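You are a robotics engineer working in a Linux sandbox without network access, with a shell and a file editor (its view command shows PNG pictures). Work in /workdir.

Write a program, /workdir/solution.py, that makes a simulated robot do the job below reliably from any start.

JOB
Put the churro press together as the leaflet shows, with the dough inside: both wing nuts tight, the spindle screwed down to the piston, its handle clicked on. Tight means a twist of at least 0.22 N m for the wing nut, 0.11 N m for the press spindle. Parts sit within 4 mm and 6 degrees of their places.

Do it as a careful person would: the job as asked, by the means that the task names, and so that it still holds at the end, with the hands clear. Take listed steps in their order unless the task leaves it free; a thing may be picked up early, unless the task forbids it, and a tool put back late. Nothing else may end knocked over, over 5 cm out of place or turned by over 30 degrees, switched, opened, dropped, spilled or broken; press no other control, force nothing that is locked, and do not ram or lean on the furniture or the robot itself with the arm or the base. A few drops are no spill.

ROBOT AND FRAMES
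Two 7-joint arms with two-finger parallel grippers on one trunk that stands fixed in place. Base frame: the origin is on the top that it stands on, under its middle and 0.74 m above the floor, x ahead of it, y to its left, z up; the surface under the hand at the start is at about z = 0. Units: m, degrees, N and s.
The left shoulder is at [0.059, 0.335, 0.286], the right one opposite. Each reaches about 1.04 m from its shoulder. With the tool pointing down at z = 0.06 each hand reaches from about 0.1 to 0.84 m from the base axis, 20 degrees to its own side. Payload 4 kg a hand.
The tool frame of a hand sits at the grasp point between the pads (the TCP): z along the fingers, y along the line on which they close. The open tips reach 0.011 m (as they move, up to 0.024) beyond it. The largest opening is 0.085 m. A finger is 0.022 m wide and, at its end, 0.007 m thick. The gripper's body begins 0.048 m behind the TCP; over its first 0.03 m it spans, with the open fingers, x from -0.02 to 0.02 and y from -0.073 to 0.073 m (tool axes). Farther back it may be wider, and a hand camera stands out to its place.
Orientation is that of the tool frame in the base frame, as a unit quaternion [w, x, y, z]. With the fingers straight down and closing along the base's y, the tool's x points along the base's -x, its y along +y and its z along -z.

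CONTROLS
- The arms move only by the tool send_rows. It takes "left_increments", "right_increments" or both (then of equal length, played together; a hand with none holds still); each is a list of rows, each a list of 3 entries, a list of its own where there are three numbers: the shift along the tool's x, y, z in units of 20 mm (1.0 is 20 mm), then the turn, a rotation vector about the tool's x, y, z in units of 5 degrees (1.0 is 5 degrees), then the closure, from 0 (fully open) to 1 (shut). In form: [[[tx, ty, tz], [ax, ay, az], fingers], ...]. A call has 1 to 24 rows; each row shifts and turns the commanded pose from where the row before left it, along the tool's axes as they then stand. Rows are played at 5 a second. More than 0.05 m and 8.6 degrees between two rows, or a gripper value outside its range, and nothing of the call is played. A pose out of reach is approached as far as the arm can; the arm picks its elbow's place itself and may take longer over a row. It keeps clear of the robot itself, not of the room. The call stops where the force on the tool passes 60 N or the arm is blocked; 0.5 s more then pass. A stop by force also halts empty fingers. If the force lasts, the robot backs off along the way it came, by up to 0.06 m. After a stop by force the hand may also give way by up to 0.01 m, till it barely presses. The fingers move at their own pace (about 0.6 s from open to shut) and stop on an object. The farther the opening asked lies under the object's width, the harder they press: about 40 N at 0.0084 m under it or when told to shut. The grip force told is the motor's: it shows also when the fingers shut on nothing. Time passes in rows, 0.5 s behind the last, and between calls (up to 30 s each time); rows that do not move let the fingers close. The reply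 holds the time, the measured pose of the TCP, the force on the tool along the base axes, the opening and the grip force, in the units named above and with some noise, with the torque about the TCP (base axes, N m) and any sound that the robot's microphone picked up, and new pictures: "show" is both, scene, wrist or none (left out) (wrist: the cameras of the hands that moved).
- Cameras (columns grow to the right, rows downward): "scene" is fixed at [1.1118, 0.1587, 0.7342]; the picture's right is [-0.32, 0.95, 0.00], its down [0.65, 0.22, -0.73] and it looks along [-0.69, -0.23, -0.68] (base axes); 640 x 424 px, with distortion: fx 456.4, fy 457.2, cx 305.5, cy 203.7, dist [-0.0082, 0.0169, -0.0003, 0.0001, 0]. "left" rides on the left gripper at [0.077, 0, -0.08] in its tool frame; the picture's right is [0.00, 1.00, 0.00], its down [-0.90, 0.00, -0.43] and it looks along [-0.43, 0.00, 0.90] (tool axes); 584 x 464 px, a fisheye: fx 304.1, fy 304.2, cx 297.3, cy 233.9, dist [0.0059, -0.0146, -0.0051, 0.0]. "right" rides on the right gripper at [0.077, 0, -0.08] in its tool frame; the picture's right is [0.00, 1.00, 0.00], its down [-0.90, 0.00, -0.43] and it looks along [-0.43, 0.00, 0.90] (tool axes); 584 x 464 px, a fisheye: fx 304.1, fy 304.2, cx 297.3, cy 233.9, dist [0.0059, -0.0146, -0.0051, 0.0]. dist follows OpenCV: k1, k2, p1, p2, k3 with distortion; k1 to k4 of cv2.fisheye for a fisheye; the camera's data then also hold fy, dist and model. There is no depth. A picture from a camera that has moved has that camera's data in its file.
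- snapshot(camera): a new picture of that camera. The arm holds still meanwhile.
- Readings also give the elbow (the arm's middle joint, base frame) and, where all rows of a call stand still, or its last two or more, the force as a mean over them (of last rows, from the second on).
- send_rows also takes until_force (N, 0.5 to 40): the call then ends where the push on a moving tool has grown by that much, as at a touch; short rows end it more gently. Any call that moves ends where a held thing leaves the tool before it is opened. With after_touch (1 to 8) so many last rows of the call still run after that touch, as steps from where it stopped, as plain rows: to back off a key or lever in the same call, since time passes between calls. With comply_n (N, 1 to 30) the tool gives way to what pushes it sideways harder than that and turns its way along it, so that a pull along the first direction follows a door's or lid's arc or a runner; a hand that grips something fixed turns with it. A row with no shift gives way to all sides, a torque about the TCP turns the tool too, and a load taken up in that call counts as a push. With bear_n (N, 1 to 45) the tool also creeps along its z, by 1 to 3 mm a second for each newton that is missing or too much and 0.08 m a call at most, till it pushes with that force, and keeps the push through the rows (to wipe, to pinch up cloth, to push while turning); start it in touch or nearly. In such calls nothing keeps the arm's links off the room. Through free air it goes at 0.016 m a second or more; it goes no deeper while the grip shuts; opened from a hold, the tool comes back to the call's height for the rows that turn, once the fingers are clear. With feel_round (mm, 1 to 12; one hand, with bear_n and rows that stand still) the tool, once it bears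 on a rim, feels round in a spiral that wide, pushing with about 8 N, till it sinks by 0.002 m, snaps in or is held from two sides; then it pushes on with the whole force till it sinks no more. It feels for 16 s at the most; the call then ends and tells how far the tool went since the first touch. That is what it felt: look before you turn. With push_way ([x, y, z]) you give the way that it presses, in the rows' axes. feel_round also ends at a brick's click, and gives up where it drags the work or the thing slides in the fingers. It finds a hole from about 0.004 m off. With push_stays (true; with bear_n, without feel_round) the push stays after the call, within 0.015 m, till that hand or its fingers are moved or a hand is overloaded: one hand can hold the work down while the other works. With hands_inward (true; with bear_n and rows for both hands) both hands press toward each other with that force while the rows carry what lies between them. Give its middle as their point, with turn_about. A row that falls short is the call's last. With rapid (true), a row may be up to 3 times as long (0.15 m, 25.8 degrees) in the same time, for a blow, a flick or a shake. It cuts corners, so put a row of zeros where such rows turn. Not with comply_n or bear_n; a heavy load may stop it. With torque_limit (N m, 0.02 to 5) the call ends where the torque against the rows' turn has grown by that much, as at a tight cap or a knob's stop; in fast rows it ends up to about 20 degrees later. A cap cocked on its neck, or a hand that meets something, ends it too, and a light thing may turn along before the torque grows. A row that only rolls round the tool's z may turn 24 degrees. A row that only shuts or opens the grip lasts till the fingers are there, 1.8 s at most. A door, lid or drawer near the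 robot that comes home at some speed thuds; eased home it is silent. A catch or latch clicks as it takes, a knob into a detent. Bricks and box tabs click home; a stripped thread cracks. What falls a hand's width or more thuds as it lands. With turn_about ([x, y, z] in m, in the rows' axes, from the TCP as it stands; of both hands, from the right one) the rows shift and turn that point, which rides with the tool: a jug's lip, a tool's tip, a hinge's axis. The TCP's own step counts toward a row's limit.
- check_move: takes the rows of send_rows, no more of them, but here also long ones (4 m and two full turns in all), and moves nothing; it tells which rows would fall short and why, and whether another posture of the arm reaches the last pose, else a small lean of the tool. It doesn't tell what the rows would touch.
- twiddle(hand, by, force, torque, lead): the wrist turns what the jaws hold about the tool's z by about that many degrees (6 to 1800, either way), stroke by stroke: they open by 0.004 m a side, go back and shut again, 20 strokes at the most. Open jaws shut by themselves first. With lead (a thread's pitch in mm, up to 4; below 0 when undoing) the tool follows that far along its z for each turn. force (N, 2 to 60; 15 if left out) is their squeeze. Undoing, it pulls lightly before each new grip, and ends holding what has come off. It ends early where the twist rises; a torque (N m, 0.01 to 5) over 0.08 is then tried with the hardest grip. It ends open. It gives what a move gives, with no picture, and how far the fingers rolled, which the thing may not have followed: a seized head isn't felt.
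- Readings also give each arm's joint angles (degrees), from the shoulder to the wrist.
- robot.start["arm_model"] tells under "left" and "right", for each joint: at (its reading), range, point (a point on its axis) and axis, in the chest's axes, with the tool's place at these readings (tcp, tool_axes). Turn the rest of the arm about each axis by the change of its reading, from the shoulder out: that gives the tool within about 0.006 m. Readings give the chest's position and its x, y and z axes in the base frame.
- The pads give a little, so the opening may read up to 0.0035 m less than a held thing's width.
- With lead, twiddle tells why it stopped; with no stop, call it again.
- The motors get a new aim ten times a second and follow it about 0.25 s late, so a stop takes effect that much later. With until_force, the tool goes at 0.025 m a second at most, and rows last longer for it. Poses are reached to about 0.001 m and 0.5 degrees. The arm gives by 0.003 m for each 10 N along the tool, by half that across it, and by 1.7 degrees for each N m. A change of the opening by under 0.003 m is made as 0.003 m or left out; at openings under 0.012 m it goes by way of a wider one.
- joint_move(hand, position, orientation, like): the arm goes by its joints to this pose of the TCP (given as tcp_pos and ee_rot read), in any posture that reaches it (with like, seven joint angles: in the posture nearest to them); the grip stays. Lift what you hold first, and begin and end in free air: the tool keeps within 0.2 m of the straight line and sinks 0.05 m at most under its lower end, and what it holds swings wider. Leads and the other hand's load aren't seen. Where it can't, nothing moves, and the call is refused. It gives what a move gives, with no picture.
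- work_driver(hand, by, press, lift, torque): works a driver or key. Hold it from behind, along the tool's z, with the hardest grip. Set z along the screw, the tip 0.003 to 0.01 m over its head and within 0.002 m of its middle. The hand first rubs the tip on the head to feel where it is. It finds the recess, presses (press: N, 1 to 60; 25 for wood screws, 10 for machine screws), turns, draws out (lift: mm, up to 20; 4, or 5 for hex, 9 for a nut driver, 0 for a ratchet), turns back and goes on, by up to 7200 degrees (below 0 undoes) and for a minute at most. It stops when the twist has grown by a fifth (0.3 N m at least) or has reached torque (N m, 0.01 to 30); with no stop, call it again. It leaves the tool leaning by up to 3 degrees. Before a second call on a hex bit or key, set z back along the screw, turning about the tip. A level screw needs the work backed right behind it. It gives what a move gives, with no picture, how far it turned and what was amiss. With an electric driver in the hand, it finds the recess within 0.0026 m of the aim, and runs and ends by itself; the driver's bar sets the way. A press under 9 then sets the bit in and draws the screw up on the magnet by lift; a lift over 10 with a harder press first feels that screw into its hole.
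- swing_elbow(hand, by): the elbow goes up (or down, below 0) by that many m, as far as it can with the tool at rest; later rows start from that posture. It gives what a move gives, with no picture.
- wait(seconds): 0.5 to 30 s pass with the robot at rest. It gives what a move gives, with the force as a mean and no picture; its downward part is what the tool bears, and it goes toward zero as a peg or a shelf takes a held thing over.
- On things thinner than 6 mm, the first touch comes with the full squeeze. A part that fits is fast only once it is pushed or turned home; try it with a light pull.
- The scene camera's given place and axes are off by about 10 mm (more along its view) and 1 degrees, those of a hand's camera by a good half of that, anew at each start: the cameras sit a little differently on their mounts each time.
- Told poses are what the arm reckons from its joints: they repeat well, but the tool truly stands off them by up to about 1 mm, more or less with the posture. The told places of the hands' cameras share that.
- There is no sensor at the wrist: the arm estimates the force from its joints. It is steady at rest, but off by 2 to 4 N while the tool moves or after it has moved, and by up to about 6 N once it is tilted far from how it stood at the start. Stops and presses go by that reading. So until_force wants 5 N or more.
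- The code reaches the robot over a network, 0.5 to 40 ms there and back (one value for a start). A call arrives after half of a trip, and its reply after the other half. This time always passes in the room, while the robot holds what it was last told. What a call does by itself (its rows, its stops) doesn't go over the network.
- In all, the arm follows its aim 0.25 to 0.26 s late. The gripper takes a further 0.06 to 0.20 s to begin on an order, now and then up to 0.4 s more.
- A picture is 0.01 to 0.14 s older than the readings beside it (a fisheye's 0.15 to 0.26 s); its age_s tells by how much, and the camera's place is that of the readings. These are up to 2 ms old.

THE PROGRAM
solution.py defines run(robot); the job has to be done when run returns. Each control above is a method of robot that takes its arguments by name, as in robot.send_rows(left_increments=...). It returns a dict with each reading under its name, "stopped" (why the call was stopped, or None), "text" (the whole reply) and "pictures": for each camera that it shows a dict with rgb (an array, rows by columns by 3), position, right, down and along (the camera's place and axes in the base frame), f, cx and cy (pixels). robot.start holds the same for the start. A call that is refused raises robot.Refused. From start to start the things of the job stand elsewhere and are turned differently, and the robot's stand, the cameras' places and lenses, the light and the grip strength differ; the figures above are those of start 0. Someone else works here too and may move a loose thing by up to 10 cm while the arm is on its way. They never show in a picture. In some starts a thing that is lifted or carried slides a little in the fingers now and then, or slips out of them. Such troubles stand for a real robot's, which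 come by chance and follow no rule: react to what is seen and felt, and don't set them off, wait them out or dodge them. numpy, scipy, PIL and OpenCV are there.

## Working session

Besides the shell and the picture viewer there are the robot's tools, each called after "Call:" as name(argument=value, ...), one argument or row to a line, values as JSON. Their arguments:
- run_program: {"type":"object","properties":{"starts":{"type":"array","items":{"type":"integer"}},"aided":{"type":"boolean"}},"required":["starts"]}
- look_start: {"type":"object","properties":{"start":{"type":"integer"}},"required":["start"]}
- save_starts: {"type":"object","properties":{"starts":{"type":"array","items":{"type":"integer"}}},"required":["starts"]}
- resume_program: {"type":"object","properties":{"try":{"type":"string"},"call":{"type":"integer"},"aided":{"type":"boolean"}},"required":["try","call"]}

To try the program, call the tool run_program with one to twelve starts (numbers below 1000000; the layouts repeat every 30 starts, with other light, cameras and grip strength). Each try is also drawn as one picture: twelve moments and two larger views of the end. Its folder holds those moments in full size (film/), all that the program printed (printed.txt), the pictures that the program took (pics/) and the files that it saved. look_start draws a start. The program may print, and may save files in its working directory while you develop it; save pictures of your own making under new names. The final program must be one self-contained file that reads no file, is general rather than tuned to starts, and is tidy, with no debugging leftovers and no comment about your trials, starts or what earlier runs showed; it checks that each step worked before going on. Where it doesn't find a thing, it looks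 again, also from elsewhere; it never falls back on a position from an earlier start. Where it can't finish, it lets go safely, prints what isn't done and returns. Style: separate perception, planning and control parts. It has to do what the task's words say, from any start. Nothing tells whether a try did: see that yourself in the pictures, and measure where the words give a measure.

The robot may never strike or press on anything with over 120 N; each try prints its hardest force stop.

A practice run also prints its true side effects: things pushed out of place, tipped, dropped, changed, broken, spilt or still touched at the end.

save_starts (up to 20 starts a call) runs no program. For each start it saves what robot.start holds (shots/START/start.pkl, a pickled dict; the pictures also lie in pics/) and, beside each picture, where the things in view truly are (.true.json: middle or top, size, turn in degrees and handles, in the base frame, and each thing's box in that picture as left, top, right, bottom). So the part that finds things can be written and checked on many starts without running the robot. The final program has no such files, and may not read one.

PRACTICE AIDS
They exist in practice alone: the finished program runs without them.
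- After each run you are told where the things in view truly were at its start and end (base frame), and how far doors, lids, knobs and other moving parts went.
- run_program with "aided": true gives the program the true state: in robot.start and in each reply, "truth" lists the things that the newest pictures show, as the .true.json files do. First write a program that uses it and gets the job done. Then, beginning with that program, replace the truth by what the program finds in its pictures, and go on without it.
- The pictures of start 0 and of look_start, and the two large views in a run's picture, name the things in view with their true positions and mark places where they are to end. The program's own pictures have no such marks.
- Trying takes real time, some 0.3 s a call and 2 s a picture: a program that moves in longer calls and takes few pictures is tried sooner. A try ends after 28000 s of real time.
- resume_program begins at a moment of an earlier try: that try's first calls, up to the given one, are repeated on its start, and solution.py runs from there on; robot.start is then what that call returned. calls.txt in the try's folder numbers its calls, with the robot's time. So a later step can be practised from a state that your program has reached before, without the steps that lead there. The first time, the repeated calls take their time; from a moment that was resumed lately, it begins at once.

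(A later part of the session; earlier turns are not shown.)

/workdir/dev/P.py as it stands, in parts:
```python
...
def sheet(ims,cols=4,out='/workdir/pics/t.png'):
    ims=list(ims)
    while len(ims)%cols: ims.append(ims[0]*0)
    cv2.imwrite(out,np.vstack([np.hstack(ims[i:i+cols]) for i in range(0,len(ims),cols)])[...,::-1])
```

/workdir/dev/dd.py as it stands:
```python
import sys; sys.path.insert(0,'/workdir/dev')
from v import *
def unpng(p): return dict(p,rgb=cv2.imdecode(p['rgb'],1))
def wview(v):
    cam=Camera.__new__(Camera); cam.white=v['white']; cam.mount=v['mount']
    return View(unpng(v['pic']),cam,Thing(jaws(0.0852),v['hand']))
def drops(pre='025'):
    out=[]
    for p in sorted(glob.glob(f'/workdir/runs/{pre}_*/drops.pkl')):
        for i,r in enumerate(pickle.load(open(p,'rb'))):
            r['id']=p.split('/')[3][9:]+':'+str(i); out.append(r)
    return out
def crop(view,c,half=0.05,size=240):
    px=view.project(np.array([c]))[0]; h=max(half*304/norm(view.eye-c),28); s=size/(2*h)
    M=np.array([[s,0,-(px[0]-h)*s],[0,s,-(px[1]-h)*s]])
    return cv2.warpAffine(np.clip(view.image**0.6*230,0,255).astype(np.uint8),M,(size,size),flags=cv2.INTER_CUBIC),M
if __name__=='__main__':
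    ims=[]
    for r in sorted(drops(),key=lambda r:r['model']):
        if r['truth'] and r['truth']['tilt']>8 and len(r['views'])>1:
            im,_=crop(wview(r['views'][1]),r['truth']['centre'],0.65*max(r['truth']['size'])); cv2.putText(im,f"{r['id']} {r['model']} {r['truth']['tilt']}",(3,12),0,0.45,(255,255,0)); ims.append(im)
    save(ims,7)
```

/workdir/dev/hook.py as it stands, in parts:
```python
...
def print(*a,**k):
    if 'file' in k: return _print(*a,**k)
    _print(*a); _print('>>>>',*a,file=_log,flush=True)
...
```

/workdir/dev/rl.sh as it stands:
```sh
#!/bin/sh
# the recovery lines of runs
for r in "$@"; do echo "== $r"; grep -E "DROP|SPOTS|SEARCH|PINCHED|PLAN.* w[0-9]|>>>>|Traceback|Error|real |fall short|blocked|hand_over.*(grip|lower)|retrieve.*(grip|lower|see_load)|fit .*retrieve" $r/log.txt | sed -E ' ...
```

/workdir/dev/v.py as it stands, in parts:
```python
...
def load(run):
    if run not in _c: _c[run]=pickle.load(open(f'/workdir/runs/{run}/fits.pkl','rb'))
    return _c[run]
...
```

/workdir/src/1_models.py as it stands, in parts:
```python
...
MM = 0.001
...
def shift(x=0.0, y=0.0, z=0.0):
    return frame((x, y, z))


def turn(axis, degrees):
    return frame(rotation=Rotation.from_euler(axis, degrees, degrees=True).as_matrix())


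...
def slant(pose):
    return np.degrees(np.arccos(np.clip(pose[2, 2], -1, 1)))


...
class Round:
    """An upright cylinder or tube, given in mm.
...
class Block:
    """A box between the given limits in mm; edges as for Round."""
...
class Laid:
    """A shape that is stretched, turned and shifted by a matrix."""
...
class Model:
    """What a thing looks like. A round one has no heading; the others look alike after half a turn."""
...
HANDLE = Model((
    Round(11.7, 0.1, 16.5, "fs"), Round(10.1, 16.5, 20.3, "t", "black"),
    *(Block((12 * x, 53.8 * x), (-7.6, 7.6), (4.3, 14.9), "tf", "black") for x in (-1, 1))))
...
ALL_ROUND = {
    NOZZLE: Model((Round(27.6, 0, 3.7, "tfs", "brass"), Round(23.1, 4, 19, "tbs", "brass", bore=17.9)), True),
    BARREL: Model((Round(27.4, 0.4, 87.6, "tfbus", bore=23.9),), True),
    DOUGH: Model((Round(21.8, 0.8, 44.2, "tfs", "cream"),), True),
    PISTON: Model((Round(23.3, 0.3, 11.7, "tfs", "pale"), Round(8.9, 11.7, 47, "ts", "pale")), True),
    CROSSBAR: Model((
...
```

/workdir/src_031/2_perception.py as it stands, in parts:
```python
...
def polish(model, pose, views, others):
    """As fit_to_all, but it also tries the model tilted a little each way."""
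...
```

Call:
run_program(
  starts=[18,20,26,28],
  aided=true,
)

```text
start 18: the program ran to its end; ended at 1356 s after 645 calls; force stops 0; side effects: none; picture: runs/033_start18/film.png
truly, at the start (base frame, m): churro press stand middle [0.452, 0.077, 0.103], turned 132.0 degrees; star nozzle middle [0.615, -0.05, 0.014], turned 135.0 degrees; press barrel middle [0.59, -0.237, 0.048], turned 135.0 degrees; churro dough plug middle [0.696, -0.131, 0.027], turned 135.0 degrees; press piston middle [0.509, -0.156, 0.028], turned 135.0 degrees; press crossbar middle [0.273, 0.22, 0.011], turned 133.0 degrees; wing nut middle [0.359, 0.252, 0.014], turned 133.0 degrees; wing nut middle [0.291, 0.325, 0.014], turned 133.0 degrees; press spindle middle [0.143, 0.228, 0.04], turned 133.0 degrees; press handle middle [0.221, 0.151, 0.014], turned 133.0 degrees; leaflet middle [0.285, -0.257, 0.133], turned 138.0 degrees; churro press tray middle [0.249, 0.231, 0.013], turned 133.0 degrees; churro press tray middle [0.605, -0.145, 0.006], turned 135.0 degrees
truly, at the end (base frame, m): churro press stand middle [0.452, 0.077, 0.103], turned 132.0 degrees; press barrel middle [0.452, 0.078, 0.111], turned 159.0 degrees; press piston middle [0.453, 0.077, 0.152], turned -138.0 degrees; press crossbar middle [0.452, 0.077, 0.185], turned 131.0 degrees; wing nut middle [0.489, 0.036, 0.209], turned -5.0 degrees; wing nut middle [0.416, 0.118, 0.209], turned -93.0 degrees; press spindle middle [0.452, 0.077, 0.222], turned -139.0 degrees; press handle middle [0.452, 0.077, 0.257], turned 132.0 degrees; burger press plunger middle [-0.021, 0.643, 0.302], slid to -0.0 (shut 0.0, open 0.085); leaflet middle [0.285, -0.257, 0.133], turned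 138.0 degrees
truly, parts that move: burger press plunger slides from 0 (shut) to 85 (open) mm: -0 at the start, -0 to -0 on the way, -0 at the end; salad spinner basket turns from 0 (shut) to 360 (open) degrees: -0 at the start, -0 to -0 on the way, -0 at the end
nozzle: done
barrel: done
dough: done
piston: done
crossbar: done
first wing nut: it slipped out of the fingers
first wing nut: done
second wing nut: done
spindle: it is not where it was
spindle: it slipped out of the fingers
spindle: the fingers closed to 16.0 mm
spindle: done
handle: it is not where it was
handle: it slipped out of the fingers
handle: it does not go in
handle: it does not go in
handle: it slipped out of the fingers
handle: done

start 20: the program ran to its end; ended at 767 s after 416 calls; force stops 0; side effects: none; picture: runs/033_start20/film.png
truly, at the start (base frame, m): churro press stand middle [0.602, -0.081, 0.103], turned -82.0 degrees; star nozzle middle [0.6, -0.27, 0.014], turned 90.0 degrees; press barrel middle [0.45, -0.385, 0.048], turned 90.0 degrees; churro dough plug middle [0.6, -0.385, 0.027], turned 90.0 degrees; press piston middle [0.45, -0.27, 0.028], turned 90.0 degrees; press crossbar middle [0.563, 0.153, 0.011], turned 88.0 degrees; wing nut middle [0.647, 0.115, 0.014], turned 88.0 degrees; wing nut middle [0.65, 0.215, 0.014], turned 88.0 degrees; press spindle middle [0.476, 0.25, 0.04], turned 88.0 degrees; press handle middle [0.477, 0.14, 0.014], turned 88.0 degrees; churro press tray middle [0.525, -0.33, 0.006], turned 90.0 degrees; churro press tray middle [0.554, 0.178, 0.013], turned 88.0 degrees; leaflet middle [0.205, -0.036, 0.133], turned 86.0 degrees
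truly, at the end (base frame, m): churro press stand middle [0.602, -0.081, 0.103], turned -82.0 degrees; press barrel middle [0.602, -0.08, 0.111], turned 112.0 degrees; press piston middle [0.603, -0.079, 0.152], turned 97.0 degrees; press crossbar middle [0.602, -0.08, 0.185], turned 98.0 degrees; wing nut middle [0.609, -0.135, 0.209], turned 98.0 degrees; wing nut middle [0.595, -0.026, 0.209], turned -97.0 degrees; press spindle middle [0.602, -0.08, 0.222], turned 60.0 degrees; press handle middle [0.602, -0.08, 0.257], turned 98.0 degrees; salad spinner lid middle [0.355, 0.705, 0.255], turned to -0.0 degrees (shut 0.0, open 105.0); salad spinner crank middle [0.35, 0.759, 0.306], turned to -0.0 degrees (shut 0.0, open 360.0); salad spinner basket middle [0.35, 0.705, 0.169], turned to -0.0 degrees (shut 0.0, open 360.0); salad spinner middle [0.341, 0.705, 0.187], turned 90.0 degrees; small glass middle [0.12, 0.65, 0.17], turned 90.0 degrees; measuring jug middle [0.134, 0.736, 0.195], turned 110.0 degrees; burger press plunger middle [0.64, 0.67, 0.302], slid to -0.0 (shut 0.0, open 0.085)
truly, parts that move: salad spinner basket turns from 0 (shut) to 360 (open) degrees: -0 at the start, -0 to -0 on the way, -0 at the end; burger press plunger slides from 0 (shut) to 85 (open) mm: -0 at the start, -0 to -0 on the way, -0 at the end; salad spinner lid turns from 0 (shut) to 105 (open) degrees: -0 at the start, -0 to -0 on the way, -0 at the end; salad spinner crank turns from 0 (shut) to 360 (open) degrees: -0 at the start, -0 to -0 on the way, -0 at the end
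nozzle: done
barrel: done
dough: done
piston: done
crossbar: done
first wing nut: it slipped out of the fingers
first wing nut: done
second wing nut: done
spindle: stopped in row 10 (left hand): the arm was blocked (upper arm on something outside); the commanded pose is now the measured one
spindle: done
handle: it slipped out of the fingers
handle: done

start 26: the program ran to its end; ended at 936 s after 468 calls; force stops 0; side effects: none; picture: runs/033_start26/film.png
truly, at the start (base frame, m): churro press stand middle [0.441, -0.034, 0.103], turned 47.0 degrees; star nozzle middle [0.339, -0.226, 0.014], turned 45.0 degrees; press barrel middle [0.152, -0.202, 0.048], turned 45.0 degrees; churro dough plug middle [0.258, -0.308, 0.027], turned 45.0 degrees; press piston middle [0.233, -0.12, 0.028], turned 45.0 degrees; press crossbar middle [0.594, 0.12, 0.011], turned 45.0 degrees; wing nut middle [0.629, 0.035, 0.014], turned 45.0 degrees; wing nut middle [0.7, 0.106, 0.014], turned 45.0 degrees; press spindle middle [0.598, 0.251, 0.04], turned 45.0 degrees; press handle middle [0.523, 0.17, 0.014], turned 45.0 degrees; leaflet middle [0.224, 0.19, 0.133], turned 45.0 degrees; churro press tray middle [0.605, 0.145, 0.013], turned 45.0 degrees; churro press tray middle [0.244, -0.216, 0.006], turned 45.0 degrees
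truly, at the end (base frame, m): churro press stand middle [0.441, -0.034, 0.103], turned 47.0 degrees; press barrel middle [0.44, -0.034, 0.111], turned -2.0 degrees; press piston middle [0.44, -0.035, 0.152], turned -29.0 degrees; press crossbar middle [0.441, -0.033, 0.185], turned -133.0 degrees; wing nut middle [0.478, 0.006, 0.209], turned 137.0 degrees; wing nut middle [0.404, -0.074, 0.209], turned -58.0 degrees; press spindle middle [0.441, -0.033, 0.222], turned 70.0 degrees; press handle middle [0.441, -0.033, 0.257], turned 47.0 degrees
truly, parts that move: burger press plunger slides from 0 (shut) to 85 (open) mm: -0 at the start, -0 to -0 on the way, -0 at the end
nozzle: done
barrel: done
dough: done
piston: done
crossbar: done
first wing nut: it slipped out of the fingers
first wing nut: done
second wing nut: it is not where it was
second wing nut: done
spindle: it slipped out of the fingers
spindle: done
handle: it slipped out of the fingers
handle: done

start 28: the program ran to its end; ended at 2505 s after 737 calls; force stops 0; side effects: cp nut0 on the floor; picture: runs/033_start28/film.png
truly, at the start (base frame, m): churro press stand middle [0.51, -0.04, 0.103], turned 49.0 degrees; star nozzle middle [0.375, -0.191, 0.014], turned 45.0 degrees; press barrel middle [0.187, -0.166, 0.048], turned 45.0 degrees; churro dough plug middle [0.293, -0.272, 0.027], turned 45.0 degrees; press piston middle [0.269, -0.085, 0.028], turned 45.0 degrees; press crossbar middle [0.629, 0.155, 0.011], turned 45.0 degrees; wing nut middle [0.665, 0.071, 0.014], turned 45.0 degrees; wing nut middle [0.735, 0.141, 0.014], turned 45.0 degrees; press spindle middle [0.633, 0.286, 0.04], turned 45.0 degrees; press handle middle [0.559, 0.205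, 0.014], turned 45.0 degrees; leaflet middle [0.23, 0.224, 0.133], turned 52.0 degrees; churro press tray middle [0.64, 0.18, 0.013], turned 45.0 degrees; churro press tray middle [0.279, -0.18, 0.006], turned 45.0 degrees
truly, at the end (base frame, m): churro press stand middle [0.51, -0.04, 0.103], turned 49.0 degrees; press barrel middle [0.511, -0.041, 0.111], turned 78.0 degrees; press piston middle [0.511, -0.04, 0.152], turned 48.0 degrees; press crossbar middle [0.51, -0.04, 0.185], turned 49.0 degrees; wing nut middle [0.3, -0.789, -0.732], turned 66.0 degrees; wing nut middle [0.546, 0.001, 0.209], turned -71.0 degrees; press spindle middle [0.633, 0.286, 0.04], turned 45.0 degrees; press handle middle [0.559, 0.205, 0.014], turned 45.0 degrees; leaflet middle [0.23, 0.224, 0.133], turned 52.0 degrees
nozzle: done
barrel: done
dough: done
piston: done
crossbar: done
first wing nut: it slipped out of the fingers
first wing nut: done
second wing nut: it is nowhere to be seen
second wing nut: it is not on a tray
second wing nut: it is nowhere to be seen
second wing nut: it is not on a tray
second wing nut: it is nowhere to be seen
second wing nut: it is not on a tray
second wing nut: it is nowhere to be seen
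Giving up: the second wing nut could not be fitted. Not done: second wing nut, spindle, handle
```

```bash
cd /workdir; W=150 dev/rl.sh runs/033_start18 runs/033_start20 runs/033_start26 | grep -v "SPOTS\|see_load\|-> None\|: done"; W=150 dev/rl.sh runs/033_start28 | grep -v "SPOTS\|see_load\|-> None\|: done" | head -12
```

```text
== runs/033_start18
DROP tilted at [399. 266. 150.]
>>>> first wing nut: it slipped out of the fingers
SEARCH 3 views 4 tiles at [399. 266.   4.] -> nut q0.70 at [415. 270.  12.] tilt 91 TRUE tilt 90 err [ 1.2 -1.2 -0. ] 68s
PLAN left cost 22.0 of 40 best 22.0 tilt 17 yaw -149 at [428. 289.  33.] w12.5 over False set (49, 20)
fit retrieve.pick_up nut q0.74 at[405.3, 272.1, 12.6] h78.8 tilt91.0 moved[0.5, 0.2, -0.3] 
SEARCH 3 views 4 tiles at [406. 272.   4.] -> nut q0.82 at [412. 265.  14.] tilt 7 TRUE tilt 6 err [ 1.  -0.4 -0.5] 38s
PLAN left cost 0.2 of 40 best 0.2 tilt 6 yaw -137 at [410. 263.  31.] w16.7 over False set False
fit retrieve.pick_up nut q0.83 at[412.5, 265.7, 4.7] h42.5 tilt6.7 moved[0.0, 0.2, -0.0] 
SEARCH 3 views 4 tiles at [288. 330.   4.] -> nut q0.88 at [287. 328.  13.] tilt 1 TRUE tilt 0 err [ 0.6 -0.4 -0.9] 33s
PLAN left cost 2.6 of 40 best 1.5 tilt 8 yaw 133 at [289. 325.  31.] w16.7 over False set False
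fit retrieve.pick_up nut q0.95 at[286.0, 328.1, 2.8] h-47.1 tilt0.9 moved[-0.8, 0.0, -0.4] 
>>>> spindle: it is not where it was
DROP tilted at [ 70. 258. 129.]
>>>> spindle: it slipped out of the fingers
342 check_move right right hand would fall short: row 11, 12, 13, 14, 15 (row 11: the arm would meet the other arm; short by 0.04 m and 3.0 degrees; n
343 check_move right right hand would fall short: row 11, 12, 13, 14, 15 (row 11: the arm would meet the other arm; short by 0.058 m and 10.0 degrees;
344 check_move right right hand would fall short: row 16, 17, 18, 19, 20 (row 16: the arm would meet the other arm; short by 0.052 m and 16.0 degrees;
349 check_move right right hand would fall short: row 8, 9, 10, 11, 12, 13, 14, 15 (row 8: the arm would meet the robot's body; short by 0.0 m and 8.0
350 check_move right right hand would fall short: row 4, 5, 6, 7, 8, 9, 10, 11, 12, 13, 14, 15 (row 4: the arm would meet the robot's body; short by 0
SEARCH 1 views 4 tiles at [139. 229.   4.] -> spindle q0.72 at [206. 169.  11.] tilt 83 TRUE tilt 73 err [93.  40.5 -3.8] 3s
PLAN right cost 11.3 of 40 best 11.3 tilt 7 yaw 134 at [191. 183.  27.] w11.7 over 90 set False
fit retrieve.pick_up spindle q0.52 at[177.6, 194.1, 6.8] h43.8 tilt82.6 moved[-2.4, 0.3, -2.4] 
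>>>> spindle: the fingers closed to 16.0 mm
SEARCH 3 views 4 tiles at [181. 194.   4.] -> spindle q0.74 at [115. 129.  15.] tilt 74 TRUE tilt 73 err [1.2 0.8 0.1] 12s
PLAN right cost 11.7 of 40 best 11.7 tilt 1 yaw -136 at [103. 117.  29.] w11.7 over 75 set False
fit retrieve.pick_up spindle q0.66 at[88.9, 104.8, 4.2] h130.3 tilt74.2 moved[1.3, -0.5, -1.4] 
PINCHED spindle q0.77 at [450.  -1. 451.] tilt 56 TRUE tilt 55 err [-0.3 -1.   0.5] moved 1.7 1
PINCHED spindle q0.67 at [449.   1. 452.] tilt 55 TRUE tilt 55 err [-0.6  1.5  1.7] moved 4.4 4
>>>> handle: it is not where it was
DROP tilted at [135. 154. 145.]
>>>> handle: it slipped out of the fingers
SEARCH 3 views 4 tiles at [135. 154.   4.] -> handle q0.73 at [214. 158.  19.] tilt 11 TRUE tilt 90 err [0.8 2.7 3. ] 26s
PLAN right cost 1.5 of 17 best 1.5 tilt 7 yaw -60 at [216. 157.  36.] w24 over False set False
fit retrieve.pick_up handle q0.51 at[215.5, 157.4, 6.6] h120.5 tilt11.4 moved[-2.6, 0.7, -2.2] 
>>>> handle: it does not go in
SEARCH 3 views 4 tiles at [215. 160.   4.] -> handle q0.74 at [217. 158.  15.] tilt 6 TRUE tilt 90 err [ 1.3  1.2 -0.8] 29s
PLAN right cost 1.0 of 19 best 0.3 tilt 5 yaw 121 at [218. 157.  32.] w24 over False set False
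fit retrieve.pick_up handle q0.72 at[213.9, 160.2, 2.3] h-59.3 tilt5.7 moved[-2.5, -1.1, -3.1] 
>>>> handle: it does not go in
SEARCH 3 views 4 tiles at [216. 159.   4.] -> handle q0.74 at [212. 164.  15.] tilt 18 TRUE tilt 90 err [ 1.1  1.  -1.1] 25s
PLAN right cost 4.7 of 16 best 4.7 tilt 4 yaw -59 at [211. 162.  32.] w24 over False set False
fit retrieve.pick_up handle q0.58 at[207.8, 162.2, 3.8] h-59.0 tilt17.7 moved[0.2, -1.2, -1.9] 
>>>> handle: it slipped out of the fingers
SEARCH 3 views 4 tiles at [211. 159.   4.] -> handle q0.80 at [235. 178.  14.] tilt 4 TRUE tilt 0 err [-0.5  0.4 -0.1] 24s
PLAN right cost 1.8 of 40 best 0.1 tilt 12 yaw -63 at [233. 183.  31.] w24 over False set False
fit retrieve.pick_up handle q0.65 at[235.0, 175.9, 3.4] h-62.6 tilt4.5 moved[1.7, -0.4, -0.6] 
real 3836
== runs/033_start20
DROP tilted at [681. 130. 156.]
>>>> first wing nut: it slipped out of the fingers
SEARCH 3 views 4 tiles at [681. 130.   4.] -> nut q0.81 at [673. 152.  12.] tilt 91 TRUE tilt 90 err [-0.1  1.3 -0.5] 73s
PLAN left cost 23.3 of 33 best 23.3 tilt 3 yaw -141 at [693. 155.  32.] w12.5 over False set (50, 30)
fit retrieve.pick_up nut q0.78 at[669.9, 142.1, 11.7] h-13.7 tilt90.8 moved[-0.3, -0.2, -0.7] 
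SEARCH 3 views 4 tiles at [670. 143.   4.] -> nut q0.85 at [669. 155.  14.] tilt 0 TRUE tilt 0 err [-0.8  1.9 -0.1] 36s
PLAN left cost 2.9 of 40 best 2.9 tilt 16 yaw -100 at [670. 161.  33.] w16.7 over False set False
fit retrieve.pick_up nut q0.89 at[668.7, 154.2, 3.8] h79.9 tilt0.2 moved[-0.8, 0.3, -0.2] 
SEARCH 3 views 4 tiles at [705. 171.   4.] -> nut q0.86 at [646. 220.  14.] tilt 3 TRUE tilt 0 err [-0.1  2.  -0.3] 65s
PLAN left cost 0.3 of 40 best 0.2 tilt 1 yaw -91 at [646. 220.  31.] w16.7 over False set False
fit retrieve.pick_up nut q0.82 at[645.0, 219.0, 3.6] h-91.5 tilt2.5 moved[0.8, -0.5, -0.2] 
310 t566 L follow._play.play 13  p[451.2, 255.5, 170.1] y121 F[0.4, -2.0, 3.9] T0.28 g29.3/37.4 stopped in row 10 (left hand): the arm was blocked (up
>>>> spindle: stopped in row 10 (left hand): the arm was blocked (upper arm on something outside); the commanded pose is now the measured one
DROP tilted at [465. 147. 153.]
>>>> handle: it slipped out of the fingers
SEARCH 3 views 4 tiles at [465. 147.   4.] -> handle q0.73 at [421. 179.  12.] tilt 165 TRUE tilt 0 err [ 0.1  1.4 -1.8] 28s
PLAN right cost 3.4 of 24 best 3.4 tilt 1 yaw -84 at [423. 179.  29.] w24 over False set False
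fit retrieve.pick_up handle q0.54 at[418.0, 176.3, 21.5] h-84.0 tilt165.3 moved[2.7, 0.9, 0.3] 
real 2145
== runs/033_start26
DROP tilted at [640.   2. 154.]
>>>> first wing nut: it slipped out of the fingers
SEARCH 3 views 4 tiles at [640.   2.   4.] -> nut q0.82 at [625. -28.  14.] tilt 3 TRUE tilt 0 err [-0.6  1.4 -0.1] 69s
PLAN left cost 0.4 of 40 best 0.1 tilt 3 yaw 102 at [625. -28.  31.] w16.7 over False set False
fit retrieve.pick_up nut q0.87 at[625.7, -27.4, 3.2] h102.4 tilt3.1 moved[-0.3, -0.6, -0.8] 
SEARCH 3 views 4 tiles at [701. 106.   4.] -> nut q0.86 at [696. 106.  14.] tilt 2 TRUE tilt 0 err [-0.7  0.7 -0.3] 65s
PLAN left cost 0.1 of 40 best 0.1 tilt 2 yaw -136 at [696. 105.  31.] w16.7 over False set False
fit retrieve.pick_up nut q0.00 at[696.4, 106.1, 3.8] h44.3 tilt2.4 moved[0.0, 0.0, -0.0] 
>>>> second wing nut: it is not where it was
SEARCH 3 views 4 tiles at [696. 106.   4.] -> nut q0.79 at [637.  96.  14.] tilt 2 TRUE tilt 0 err [-0.8  2.  -0.3] 34s
PLAN left cost 0.1 of 40 best 0.1 tilt 1 yaw -138 at [637.  96.  31.] w16.7 over False set False
fit retrieve.pick_up nut q0.82 at[636.7, 95.0, 3.8] h41.8 tilt1.8 moved[-1.2, -0.7, 0.0] 
DROP tilted at [625. 292. 136.]
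>>>> spindle: it slipped out of the fingers
SEARCH 3 views 4 tiles at [675. 183.   4.] -> spindle q0.72 at [662. 161.  17.] tilt 79 TRUE tilt 78 err [-0.2  2.2  0.1] 12s
PLAN left cost 11.1 of 40 best 11.1 tilt 4 yaw -120 at [654. 147.  32.] w11.7 over 75 set False
fit retrieve.pick_up spindle q0.70 at[644.9, 129.4, 8.9] h150.5 tilt79.0 moved[-0.5, -1.1, -1.1] 
PINCHED spindle q0.66 at [452.   2. 448.] tilt 68 TRUE tilt 66 err [ 0.3  0.8 -0.8] moved 3.7 1
PINCHED spindle q0.66 at [452.   2. 448.] tilt 67 TRUE tilt 66 err [-0.   0.7 -0.6] moved 0.5 0
>>>> handle: it slipped out of the fingers
SEARCH 3 views 4 tiles at [518. 170.   4.] -> handle q0.74 at [518. 174.  11.] tilt 178 TRUE tilt 0 err [-0.7  1.1 -2.7] 26s
PLAN left cost 0.1 of 34 best 0.1 tilt 1 yaw -137 at [518. 174.  28.] w24 over False set False
fit retrieve.pick_up handle q0.68 at[517.6, 174.0, 21.9] h42.9 tilt178.2 moved[-0.3, -0.1, -0.5] 
real 2585
== runs/033_start28
DROP tilted at [644.  16. 156.]
>>>> first wing nut: it slipped out of the fingers
SEARCH 3 views 4 tiles at [662.  69.   4.] -> nut q0.90 at [734. 140.  13.] tilt 1 TRUE tilt 0 err [-0.7 -0.8 -0.6] 36s
PLAN left cost 1.6 of 40 best 1.6 tilt 8 yaw -135 at [732. 138.  32.] w16.7 over False set False
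fit retrieve.pick_up nut q0.84 at[733.5, 140.2, 2.9] h-135.0 tilt1.0 moved[0.7, -0.4, -0.6] 
221 check_move left left hand would fall short: row 18, 19, 20 (row 18: the arm would meet the other arm; short by 0.021 m and 0.0 degrees; no clear p
222 check_move left left hand would fall short: row 11, 12, 13, 14 (row 11: the arm would meet the other arm; short by 0.016 m and 0.0 degrees; no cle
>>>> second wing nut: it is nowhere to be seen
>>>> second wing nut: it is not on a tray
>>>> second wing nut: it is nowhere to be seen
>>>> second wing nut: it is not on a tray
```

```bash
cd /workdir; grep -n -B12 -A8 "upper arm on" runs/033_start20/log.txt | sed -E 's/_play\.//' | cut -c1-190 | head -36
```

```text
505-301 t555 L follow.play 3  p[467.6, 259.6, 113.1] y120 J7 57 J3 -29 e0.66 F[-1.1, -1.1, 2.2] T0.29 g54.0/0.1  
506-302 snapshot left take.look
507-      fit _take.take spindle q0.79 at[471.1, 254.5, 1.6] h0.0 tilt0.1 moved[-0.3, 0.7, -1.9] err[-0.9, 2.6] z-2.4 yaw0.0 ttilt0
508-303 t556 L follow.play 3  p[467.5, 260.6, 107.9] y120 J7 57 J3 -29 e0.65 F[0.0, -0.9, 2.0] T0.12 g54.0/0.1  
509-304 t558 L lower.play 10 until_force=8 p[467.8, 260.1, 74.7] y120 J7 56 J3 -26 e0.64 F[-0.1, -1.1, 1.0] T0.35 g54.0/0.1  
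510-305 t560 L set_fingers.play 1  p[467.9, 260.1, 74.8] y120 J7 56 J3 -26 e0.64 F[0.1, -0.9, 1.4] T0.26 g29.3/37.4  
511-306 snapshot left take.look
512-      fit take.see_load spindle q0.79 at[471.2, 255.1, 1.9] h120.0 tilt0.2 moved[0.4, 0.1, 0.2] err[-1.8, 3.2] z-2.1 yaw0.0 ttilt0
513-      fit take.see_load spindle q0.87 at[471.0, 254.7, 2.5] h120.0 tilt0.4 moved[0.2, 0.4, 0.9] err[-1.8, 2.9] z-1.5 yaw0.0 ttilt0
514-307 t561 L follow.play 5  p[467.2, 259.7, 159.8] y120 J7 58 J3 -32 e0.67 F[0.1, -1.2, -1.0] T-0.03 g29.3/37.6  
515-308 t563 L fit_part._take.raise_elbow swing_elbow  p[467.4, 259.7, 160.1] y120 J7 67 J3 -19 e0.68 F[0.1, -1.0, -1.2] T-0.05 g29.3/38.4  
516-309 check_move left every row is in reach
517:310 t566 L follow.play 13  p[451.2, 255.5, 170.1] y121 J7 124 J3 -71 e0.35 F[0.4, -2.0, 3.9] T0.28 g29.3/37.4 stopped in row 10 (left hand): the arm was blocked (upper arm on something o
518:>>>> spindle: stopped in row 10 (left hand): the arm was blocked (upper arm on something outside); the commanded pose is now the measured one
519-311 t567 L rise.play 2  p[451.2, 255.7, 189.8] y121 J7 122 J3 -74 e0.37 F[0.6, -3.8, 3.2] T0.4 g29.3/37.8  
520-312 t568 L free_hand.rise.go_by_joints joint_move  p[451.3, 255.7, 189.7] y121 J7 122 J3 -74 e0.37 F[0.6, -3.8, 3.4] T0.41 g29.3/37.5  
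521-313 t571 L follow.play 14  p[467.7, 259.0, 91.9] y120 J7 57 J3 -26 e0.65 F[0.5, -1.2, 1.4] T0.19 g29.3/38.2  
522-314 t573 L lower.play 7 until_force=6 p[468.3, 259.4, 74.8] y120 J7 57 J3 -25 e0.64 F[-0.4, -1.1, 1.1] T0.16 g29.3/37.3 stopped in row 7 (left hand): the force on the tool changed by as 
523-315 t574 L set_fingers.play 1  p[468.3, 259.4, 74.7] y120 J7 57 J3 -25 e0.64 F[0.2, -1.3, 0.5] T0.17 g53.2/0.1  
524-316 t575 L rise.play 4  p[467.9, 258.9, 124.8] y120 J7 57 J3 -28 e0.66 F[0.4, -1.0, 0.9] T-0.09 g53.2/0.2  
525-317 t576 L free_hand.rise.go_by_joints joint_move  p[467.5, 259.1, 124.4] y120 J7 57 J3 -28 e0.66 F[0.5, -1.0, 0.7] T-0.09 g53.2/0.1  
526-318 t580 L follow.play 15  p[561.2, 182.9, 269.9] y163 J7 -6 J3 -18 e0.64 F[0.0, -0.6, 0.1] T0.06 g85.1/0.1  
```

```bash
cd /workdir; sed -n '/^def propose_fallen/,/^def align/p' src/2_perception.py; cat > /tmp/a.py <<'EOF'
import sys; sys.path.insert(0,'/workdir/dev')
from dd import *
ims=[]
for run in ('033_start18','033_start20'):
  for r in pickle.load(open(f'/workdir/runs/{run}/kept.pkl','rb')):
    if r['kind']=='search' and r['model']=='handle' and r['pose'] is not None and len(ims)<12:
        c=[t for t in r['truth'] if t['name']=='press handle'][0]['centre']
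        for v in r['views']: ims.append(crop(wview(v),c,0.06,300)[0])
sheet(ims,6)
EOF
cd dev; python /tmp/a.py
```

```text
def propose_fallen(model, view, spot):
    """For each attitude of a model that lies on the level of the spot, its score and its likeliest pose."""
    size, colour = np.ptp(rims(model), axis=0), model.shapes[0].colour
    sight = towards(spot + (0, 0, size.min() / 2), view.eye)
    distance, step = norm(view.eye - sight[:3, 3]), max(1 * MM, size.max() / 70)
    rim = int(0.8 * norm(size) / step)
    image, inside = view.top_view(square_grid((0, 0), TILE + rim * step, step), sight)
    width = len(image) - 2 * rim
    edges = np.float32(edge_directions(image)) * inside
    edges = gaussian_filter(edges, (0, 1, 1)) - 0.7 * gaussian_filter(edges, (0, 3, 3))
    paint = has_colour(image, colour) * inside if colour else np.zeros(inside.shape, np.float32)
    windows = sliding_window_view(np.array([*edges, paint]), (width, width), axis=(1, 2))
    spins = [turn("z", yaw) for yaw in np.linspace(0, 360, int(np.clip(700 * size.max(), 36, 90)), endpoint=False)]
    for aspect in aspects(model):
        eye = carry(inv(aspect), (0, 0, distance))
        points, tangents = near_edges(model, eye)
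        weights = lengths(points, eye)
        for pose in (spin @ aspect for spin in spins):
            height = -(carry(pose, rims(model)) @ sight[2, :3]).min()
            if height > max(size.min() / 2 + 0.02, size[2] / 2 + 0.012):
                continue
            rise = (height - size.min() / 2) / sight[2, 2]

            def cells(own):
                seen = carry(pose, own)
                return seen[:, :2] * (distance / (distance - rise - seen[:, 2:]) / step)

            def under(own):
                return np.clip(np.rint(cells(own)).astype(int) + rim, 0, 2 * rim).T

            along = cells(points + 1e-4 * tangents) - cells(points)
            angle = 2 * np.arctan2(along[:, 1], along[:, 0])
            wanted = np.float32([np.cos(angle), np.sin(angle)] * weights / -weights.sum())
            score = (np.tensordot(wanted, windows[(slice(2), *under(points))]) - 0.05) * np.sqrt(weights.sum())
            score *= 0.5 + windows[(2, *under(core(model)))].mean(0)
            cell = np.unravel_index(np.argmax(score), score.shape)
            offset = (np.array(cell) - width // 2) * step * (distance - rise) / distance
            if score[cell] > 0:
                yield score[cell], sight @ nudge([*offset, rise, offset[1] / distance, -offset[0] / distance, 0]) @ pose


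def distinct(model, scored, count):
    """The best poses of these, leaving out those that are much like a better one."""
    def alike(between):
        return norm(between[:3, 3]) < 0.008 and slant(between) < 20 and (model.is_round or abs(wrap(2 * heading(between))) < 40)

    poses = []
    for _, pose in sorted(scored, key=lambda entry: -entry[0]):
        if len(poses) < count and not any(alike(inv(pose) @ other) for other in poses):
            poses.append(pose)
    return poses


def fit_to_all(model, pose, views, others):
    """Moves a model in all six ways till its outline lies on the edges of all these views. Gives a score and the thing."""
    slack = TUMBLED * [1, 1, 1, 1, 1, not model.is_round]
    traces = [trace(fit(Thing(model, pose), view, others, TUMBLED), view, others) for view in views]
    values = np.zeros(6)
    for tolerance in (4, 1, 0.6, 0.6):
        values = solve(lambda v: np.concatenate([t.misses(pose @ nudge(v)) for t in traces]),
                       np.concatenate([t.weights for t in traces]), slack, values, tolerance)
        thing = Thing(model, pose @ nudge(values))
        traces = [trace(thing, view, others) for view in views]
    hits = np.concatenate([t.hits(thing.pose) for t in traces])
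    weights = np.concatenate([lengths(carry(thing.pose, t.points), t.view.eye) for t in traces])
    if len(hits) > 2 * FEWEST_POINTS:
        thing.worth = np.average(hits, weights=weights)
    return (thing.worth - 0.35) * weights.sum(), thing


def polish(model, pose, views, others):
    """As fit_to_all, but it also tries the model tilted a little each way."""
    best = fit_to_all(model, pose, views, others)
    for _ in range(2):
        tilted = [best[1].pose @ turn(axis, degrees) for axis in "xy" for degrees in (-7, 7)]
        best = max(best, *(fit_to_all(model, pose, views, others) for pose in tilted), key=lambda entry: entry[0])
    return best


def fit_pinched(thing, tool, views, others):
    """A part in another hand, which may have swivelled between the pads. It is left as it is if no fit is good."""
    model, pads = ALL_ROUND[thing.model], tool @ shift(z=0.012)
    fits = [fit_to_all(model, pads @ turn("y", degrees) @ inv(pads) @ thing.pose, views, others) for degrees in (0, -15, 15, -30, 30)]
    found = polish(model, max(fits, key=lambda entry: entry[0])[1].pose, views, others)[1]
    return found if found.worth > GOOD_FIT else thing


def is_plausible(thing, views, others):
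    """Whether a fallen thing is above the table and outside the others, shows well enough and has its colour."""
    points, colour = carry(thing.pose, core(thing.model)), thing.model.shapes[0].colour
    if carry(thing.pose, rims(thing.model))[:, 2].min() < -6 * MM or clearance(others, points) < -1 * MM:
        return False
    shown = np.concatenate([view.shows(points, others) for view in views])
    if colour not in COLOURS or shown.mean() < 0.4:
        return shown.mean() >= 0.4
    return np.concatenate([has_colour(view.sample(view.project(points)[None]), colour)[0] for view in views])[shown].mean() > 0.4


def search_fallen(model, views, spots, others):
    """The thing of this model that lies in any attitude near one of these spots, or None."""
    poses = [pose for view in views for pose in distinct(
        model, [entry for spot in spots for entry in propose_fallen(model, view, spot)], 8 + len(spots))]
    fits = [fit_to_all(model, pose, views, others) for pose in poses]
    poses = distinct(model, [(score, thing.pose) for score, thing in fits if is_plausible(thing, views, others)], 3)
    fits = [polish(model, pose, views, others) for pose in poses]
    return max((entry for entry in fits if entry[1].worth > SURE_FIT and is_plausible(entry[1], views, others)),
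               key=lambda entry: entry[0], default=(0, None))[1]


def align(view, stand):
```

View /workdir/pics/t.png

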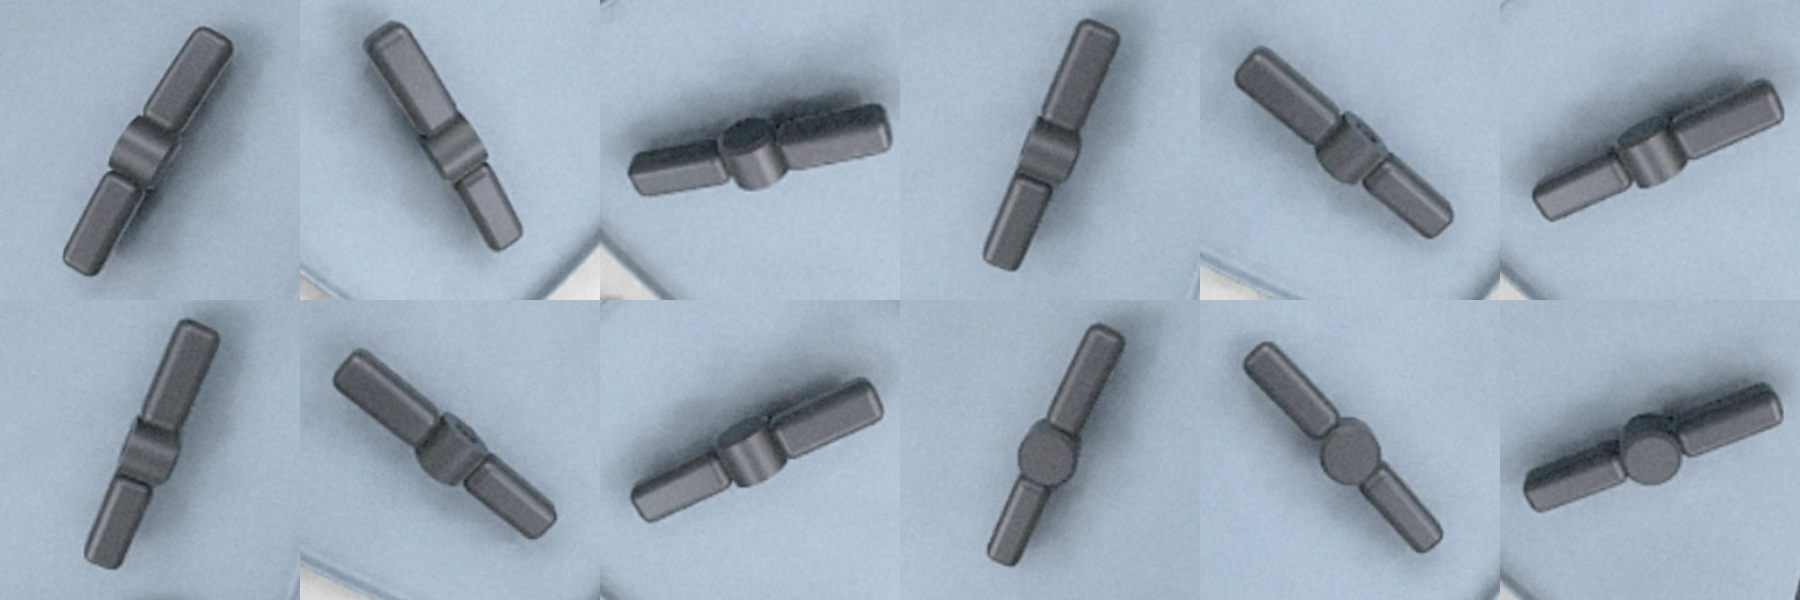

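```bash
cd /workdir; cat > dev/h1.py <<'EOF'
import sys; sys.path.insert(0,'/workdir/dev')
from dd import *
S=[]
for run in sorted(glob.glob('/workdir/runs/03*/kept.pkl')):
  for r in pickle.load(open(run,'rb')):
    if r['kind']=='search' and r['model']=='handle' and r['pose'] is not None:
        t=[t for t in r['truth'] if t['name']=='press handle'][0]; S.append((run[14:25],[wview(v) for v in r['views']],r['pose'],t))
D=[r for r in drops() if r['truth'] and len(r['views'])==3]; F=pickle.load(open('m1.pkl','rb'))
for k,r in enumerate(D):
    if r['model']=='handle' and F.get(k) is not None: S.append((r['id'],[wview(v) for v in r['views']],F[k],r['truth']))
def mk(w=8,h=6,r=3,x0=13,x1=54.5,hub=11.8,top=19.8,bore=5):
    lev=[]
    for yaw in (0,180):
        lev+=[Laid(Round(r,x0+1,x1-1,'s'),turn('z',yaw)@shift(0,y*(w-r)*MM,(10+z*(h-r))*MM)@turn('y',90)) for y in(-1,1) for z in(-1,1)]
        s=1 if yaw==0 else -1
        lev+=[Block((s*x0,s*x1),(-w,w),(10-h+r,10+h-r),'','black'),Block((s*x0,s*x1),(r-w,w-r),(10-h,10+h))]
        lev+=[Laid(Block((r/2-h,h-r/2),(r/2-w,w-r/2),(x1-1,x1),'t'),turn('z',yaw)@shift(z=10*MM)@turn('y',90))]
    return Model((Round(hub,0.2,top-2,'ftus','black',bore=bore),Round(hub-1,top-2,top,'t'),*lev))
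def quarter(m,pose,views):
    out=[]
    for q in (0,90,180,270):
        p=pose@shift(z=.01)@turn('x',q)@shift(z=-.01); sc,t=polish(m,p,views,()); out.append((sc,t))
    return out
if __name__=='__main__':
    for name,m in (('old',ALL_ROUND[HANDLE]),('new',mk())):
        for id,views,pose,t in S:
            print(name,id,t['tilt'],' | '.join(f'{slant(x.pose):3.0f} q{x.worth:.2f} {sc*1e3:4.0f}' for sc,x in sorted(quarter(m,pose,views),key=lambda e:-e[0])),flush=True)
EOF
cd dev; export OMP_NUM_THREADS=1 OPENBLAS_NUM_THREADS=1; time python h1.py
```

```text
old 033_start18 90 167 q0.71 302785 |   7 q0.72 287357 |  82 q0.70 258942 |  97 q0.67 235506
old 033_start18 90  94 q0.77 311569 | 174 q0.71 309291 |   5 q0.74 304527 |  90 q0.71 265735
old 033_start18 90  15 q0.75 313579 | 168 q0.70 295677 |  85 q0.72 276651 | 107 q0.69 254612
old 033_start18 0   5 q0.79 353554 | 179 q0.75 342315 |  92 q0.77 315882 | 106 q0.72 296505
old 033_start20 0 165 q0.73 324772 |   5 q0.70 278546 | 105 q0.61 204476 |  87 q0.59 184208
old 033_start26 0 178 q0.76 347450 | 103 q0.74 293045 |  75 q0.73 281480 |   5 q0.70 279617
old 1:8 0   3 q0.85 397891 |  84 q0.80 329784 |  92 q0.79 328779 | 179 q0.73 318518
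old 26:8 5   4 q0.58 174453 |  89 q0.56 157557 | 176 q0.54 152902 |  92 q0.48 96056
old 28:8 0   1 q0.90 444364 | 178 q0.80 377738 |  82 q0.83 350227 |  97 q0.82 341683
old 29:8 5   5 q0.90 443612 | 173 q0.85 422842 |  95 q0.86 389428 |  85 q0.85 389284
old 3:8 16  20 q0.87 421773 | 166 q0.81 394494 |  99 q0.84 358764 |  81 q0.83 354800
old 8:7 0   1 q0.89 439335 | 178 q0.81 390041 |  77 q0.83 351002 | 103 q0.81 335115
new 033_start18 90 169 q0.68 275324 |  84 q0.72 263780 |  91 q0.72 263657 |   7 q0.70 259514
new 033_start18 90  91 q0.79 345445 |  95 q0.78 336717 |   8 q0.74 304054 | 174 q0.67 270826
new 033_start18 90 101 q0.80 332120 |  86 q0.75 311028 |   8 q0.73 295199 | 168 q0.70 289575
new 033_start18 0   1 q0.89 419590 | 180 q0.82 402300 |  88 q0.72 272173 |  91 q0.68 261427
new 033_start20 0 179 q0.77 360154 |   4 q0.82 359613 | 117 q0.77 354409 |  75 q0.79 330113
new 033_start26 0   1 q0.88 412807 | 179 q0.80 384351 |  88 q0.66 240008 |  91 q0.64 227637
new 1:8 0   3 q0.85 377876 | 176 q0.77 350295 | 101 q0.77 349243 |  95 q0.79 326467
new 26:8 5 172 q0.73 293195 |   4 q0.74 279250 |  90 q0.52 117425 |  88 q0.50 113919
new 28:8 0   2 q0.86 386708 | 179 q0.78 365771 |  84 q0.84 355859 | 108 q0.77 316625
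new 29:8 5 174 q0.89 455050 |  80 q0.85 434917 | 101 q0.84 430232 |   6 q0.91 424019
new 3:8 16 166 q0.81 404308 | 109 q0.81 402978 |  71 q0.81 397888 |  12 q0.83 377502
new 8:7 0   2 q0.87 402721 | 178 q0.78 370184 | 103 q0.76 346451 |  78 q0.76 345316
real	1m43.505s
user	1m41.833s
sys	0m0.889s
```

```bash
cd /workdir; ls; cat mk.sh; wc -l src/*; ls runs | tail -20
```

```text
__pycache__
dev
mk.sh
pics
runs
shots
solution.py
src
src_022
src_028
src_031
start0
tab.py
#!/bin/sh
cd /workdir; cat src/[1-9]_*.py > solution.py
if [ "$1" != final ]; then cat dev/hook.py >> solution.py; for m in "$@"; do cat dev/$m.py >> solution.py; done; fi
python -m py_compile solution.py && wc -l solution.py
  438 src/1_models.py
  566 src/2_perception.py
  309 src/3_planning.py
  175 src/4_control.py
  615 src/5_job.py
 2103 total
028_start56
028_start58
028_start59
029_start48
030_start24
030_start29
030_start3
030_start8
031_start1
031_start20
031_start26
031_start28
032_start1
032_start11
032_start29
032_start3
033_start18
033_start20
033_start26
033_start28
```

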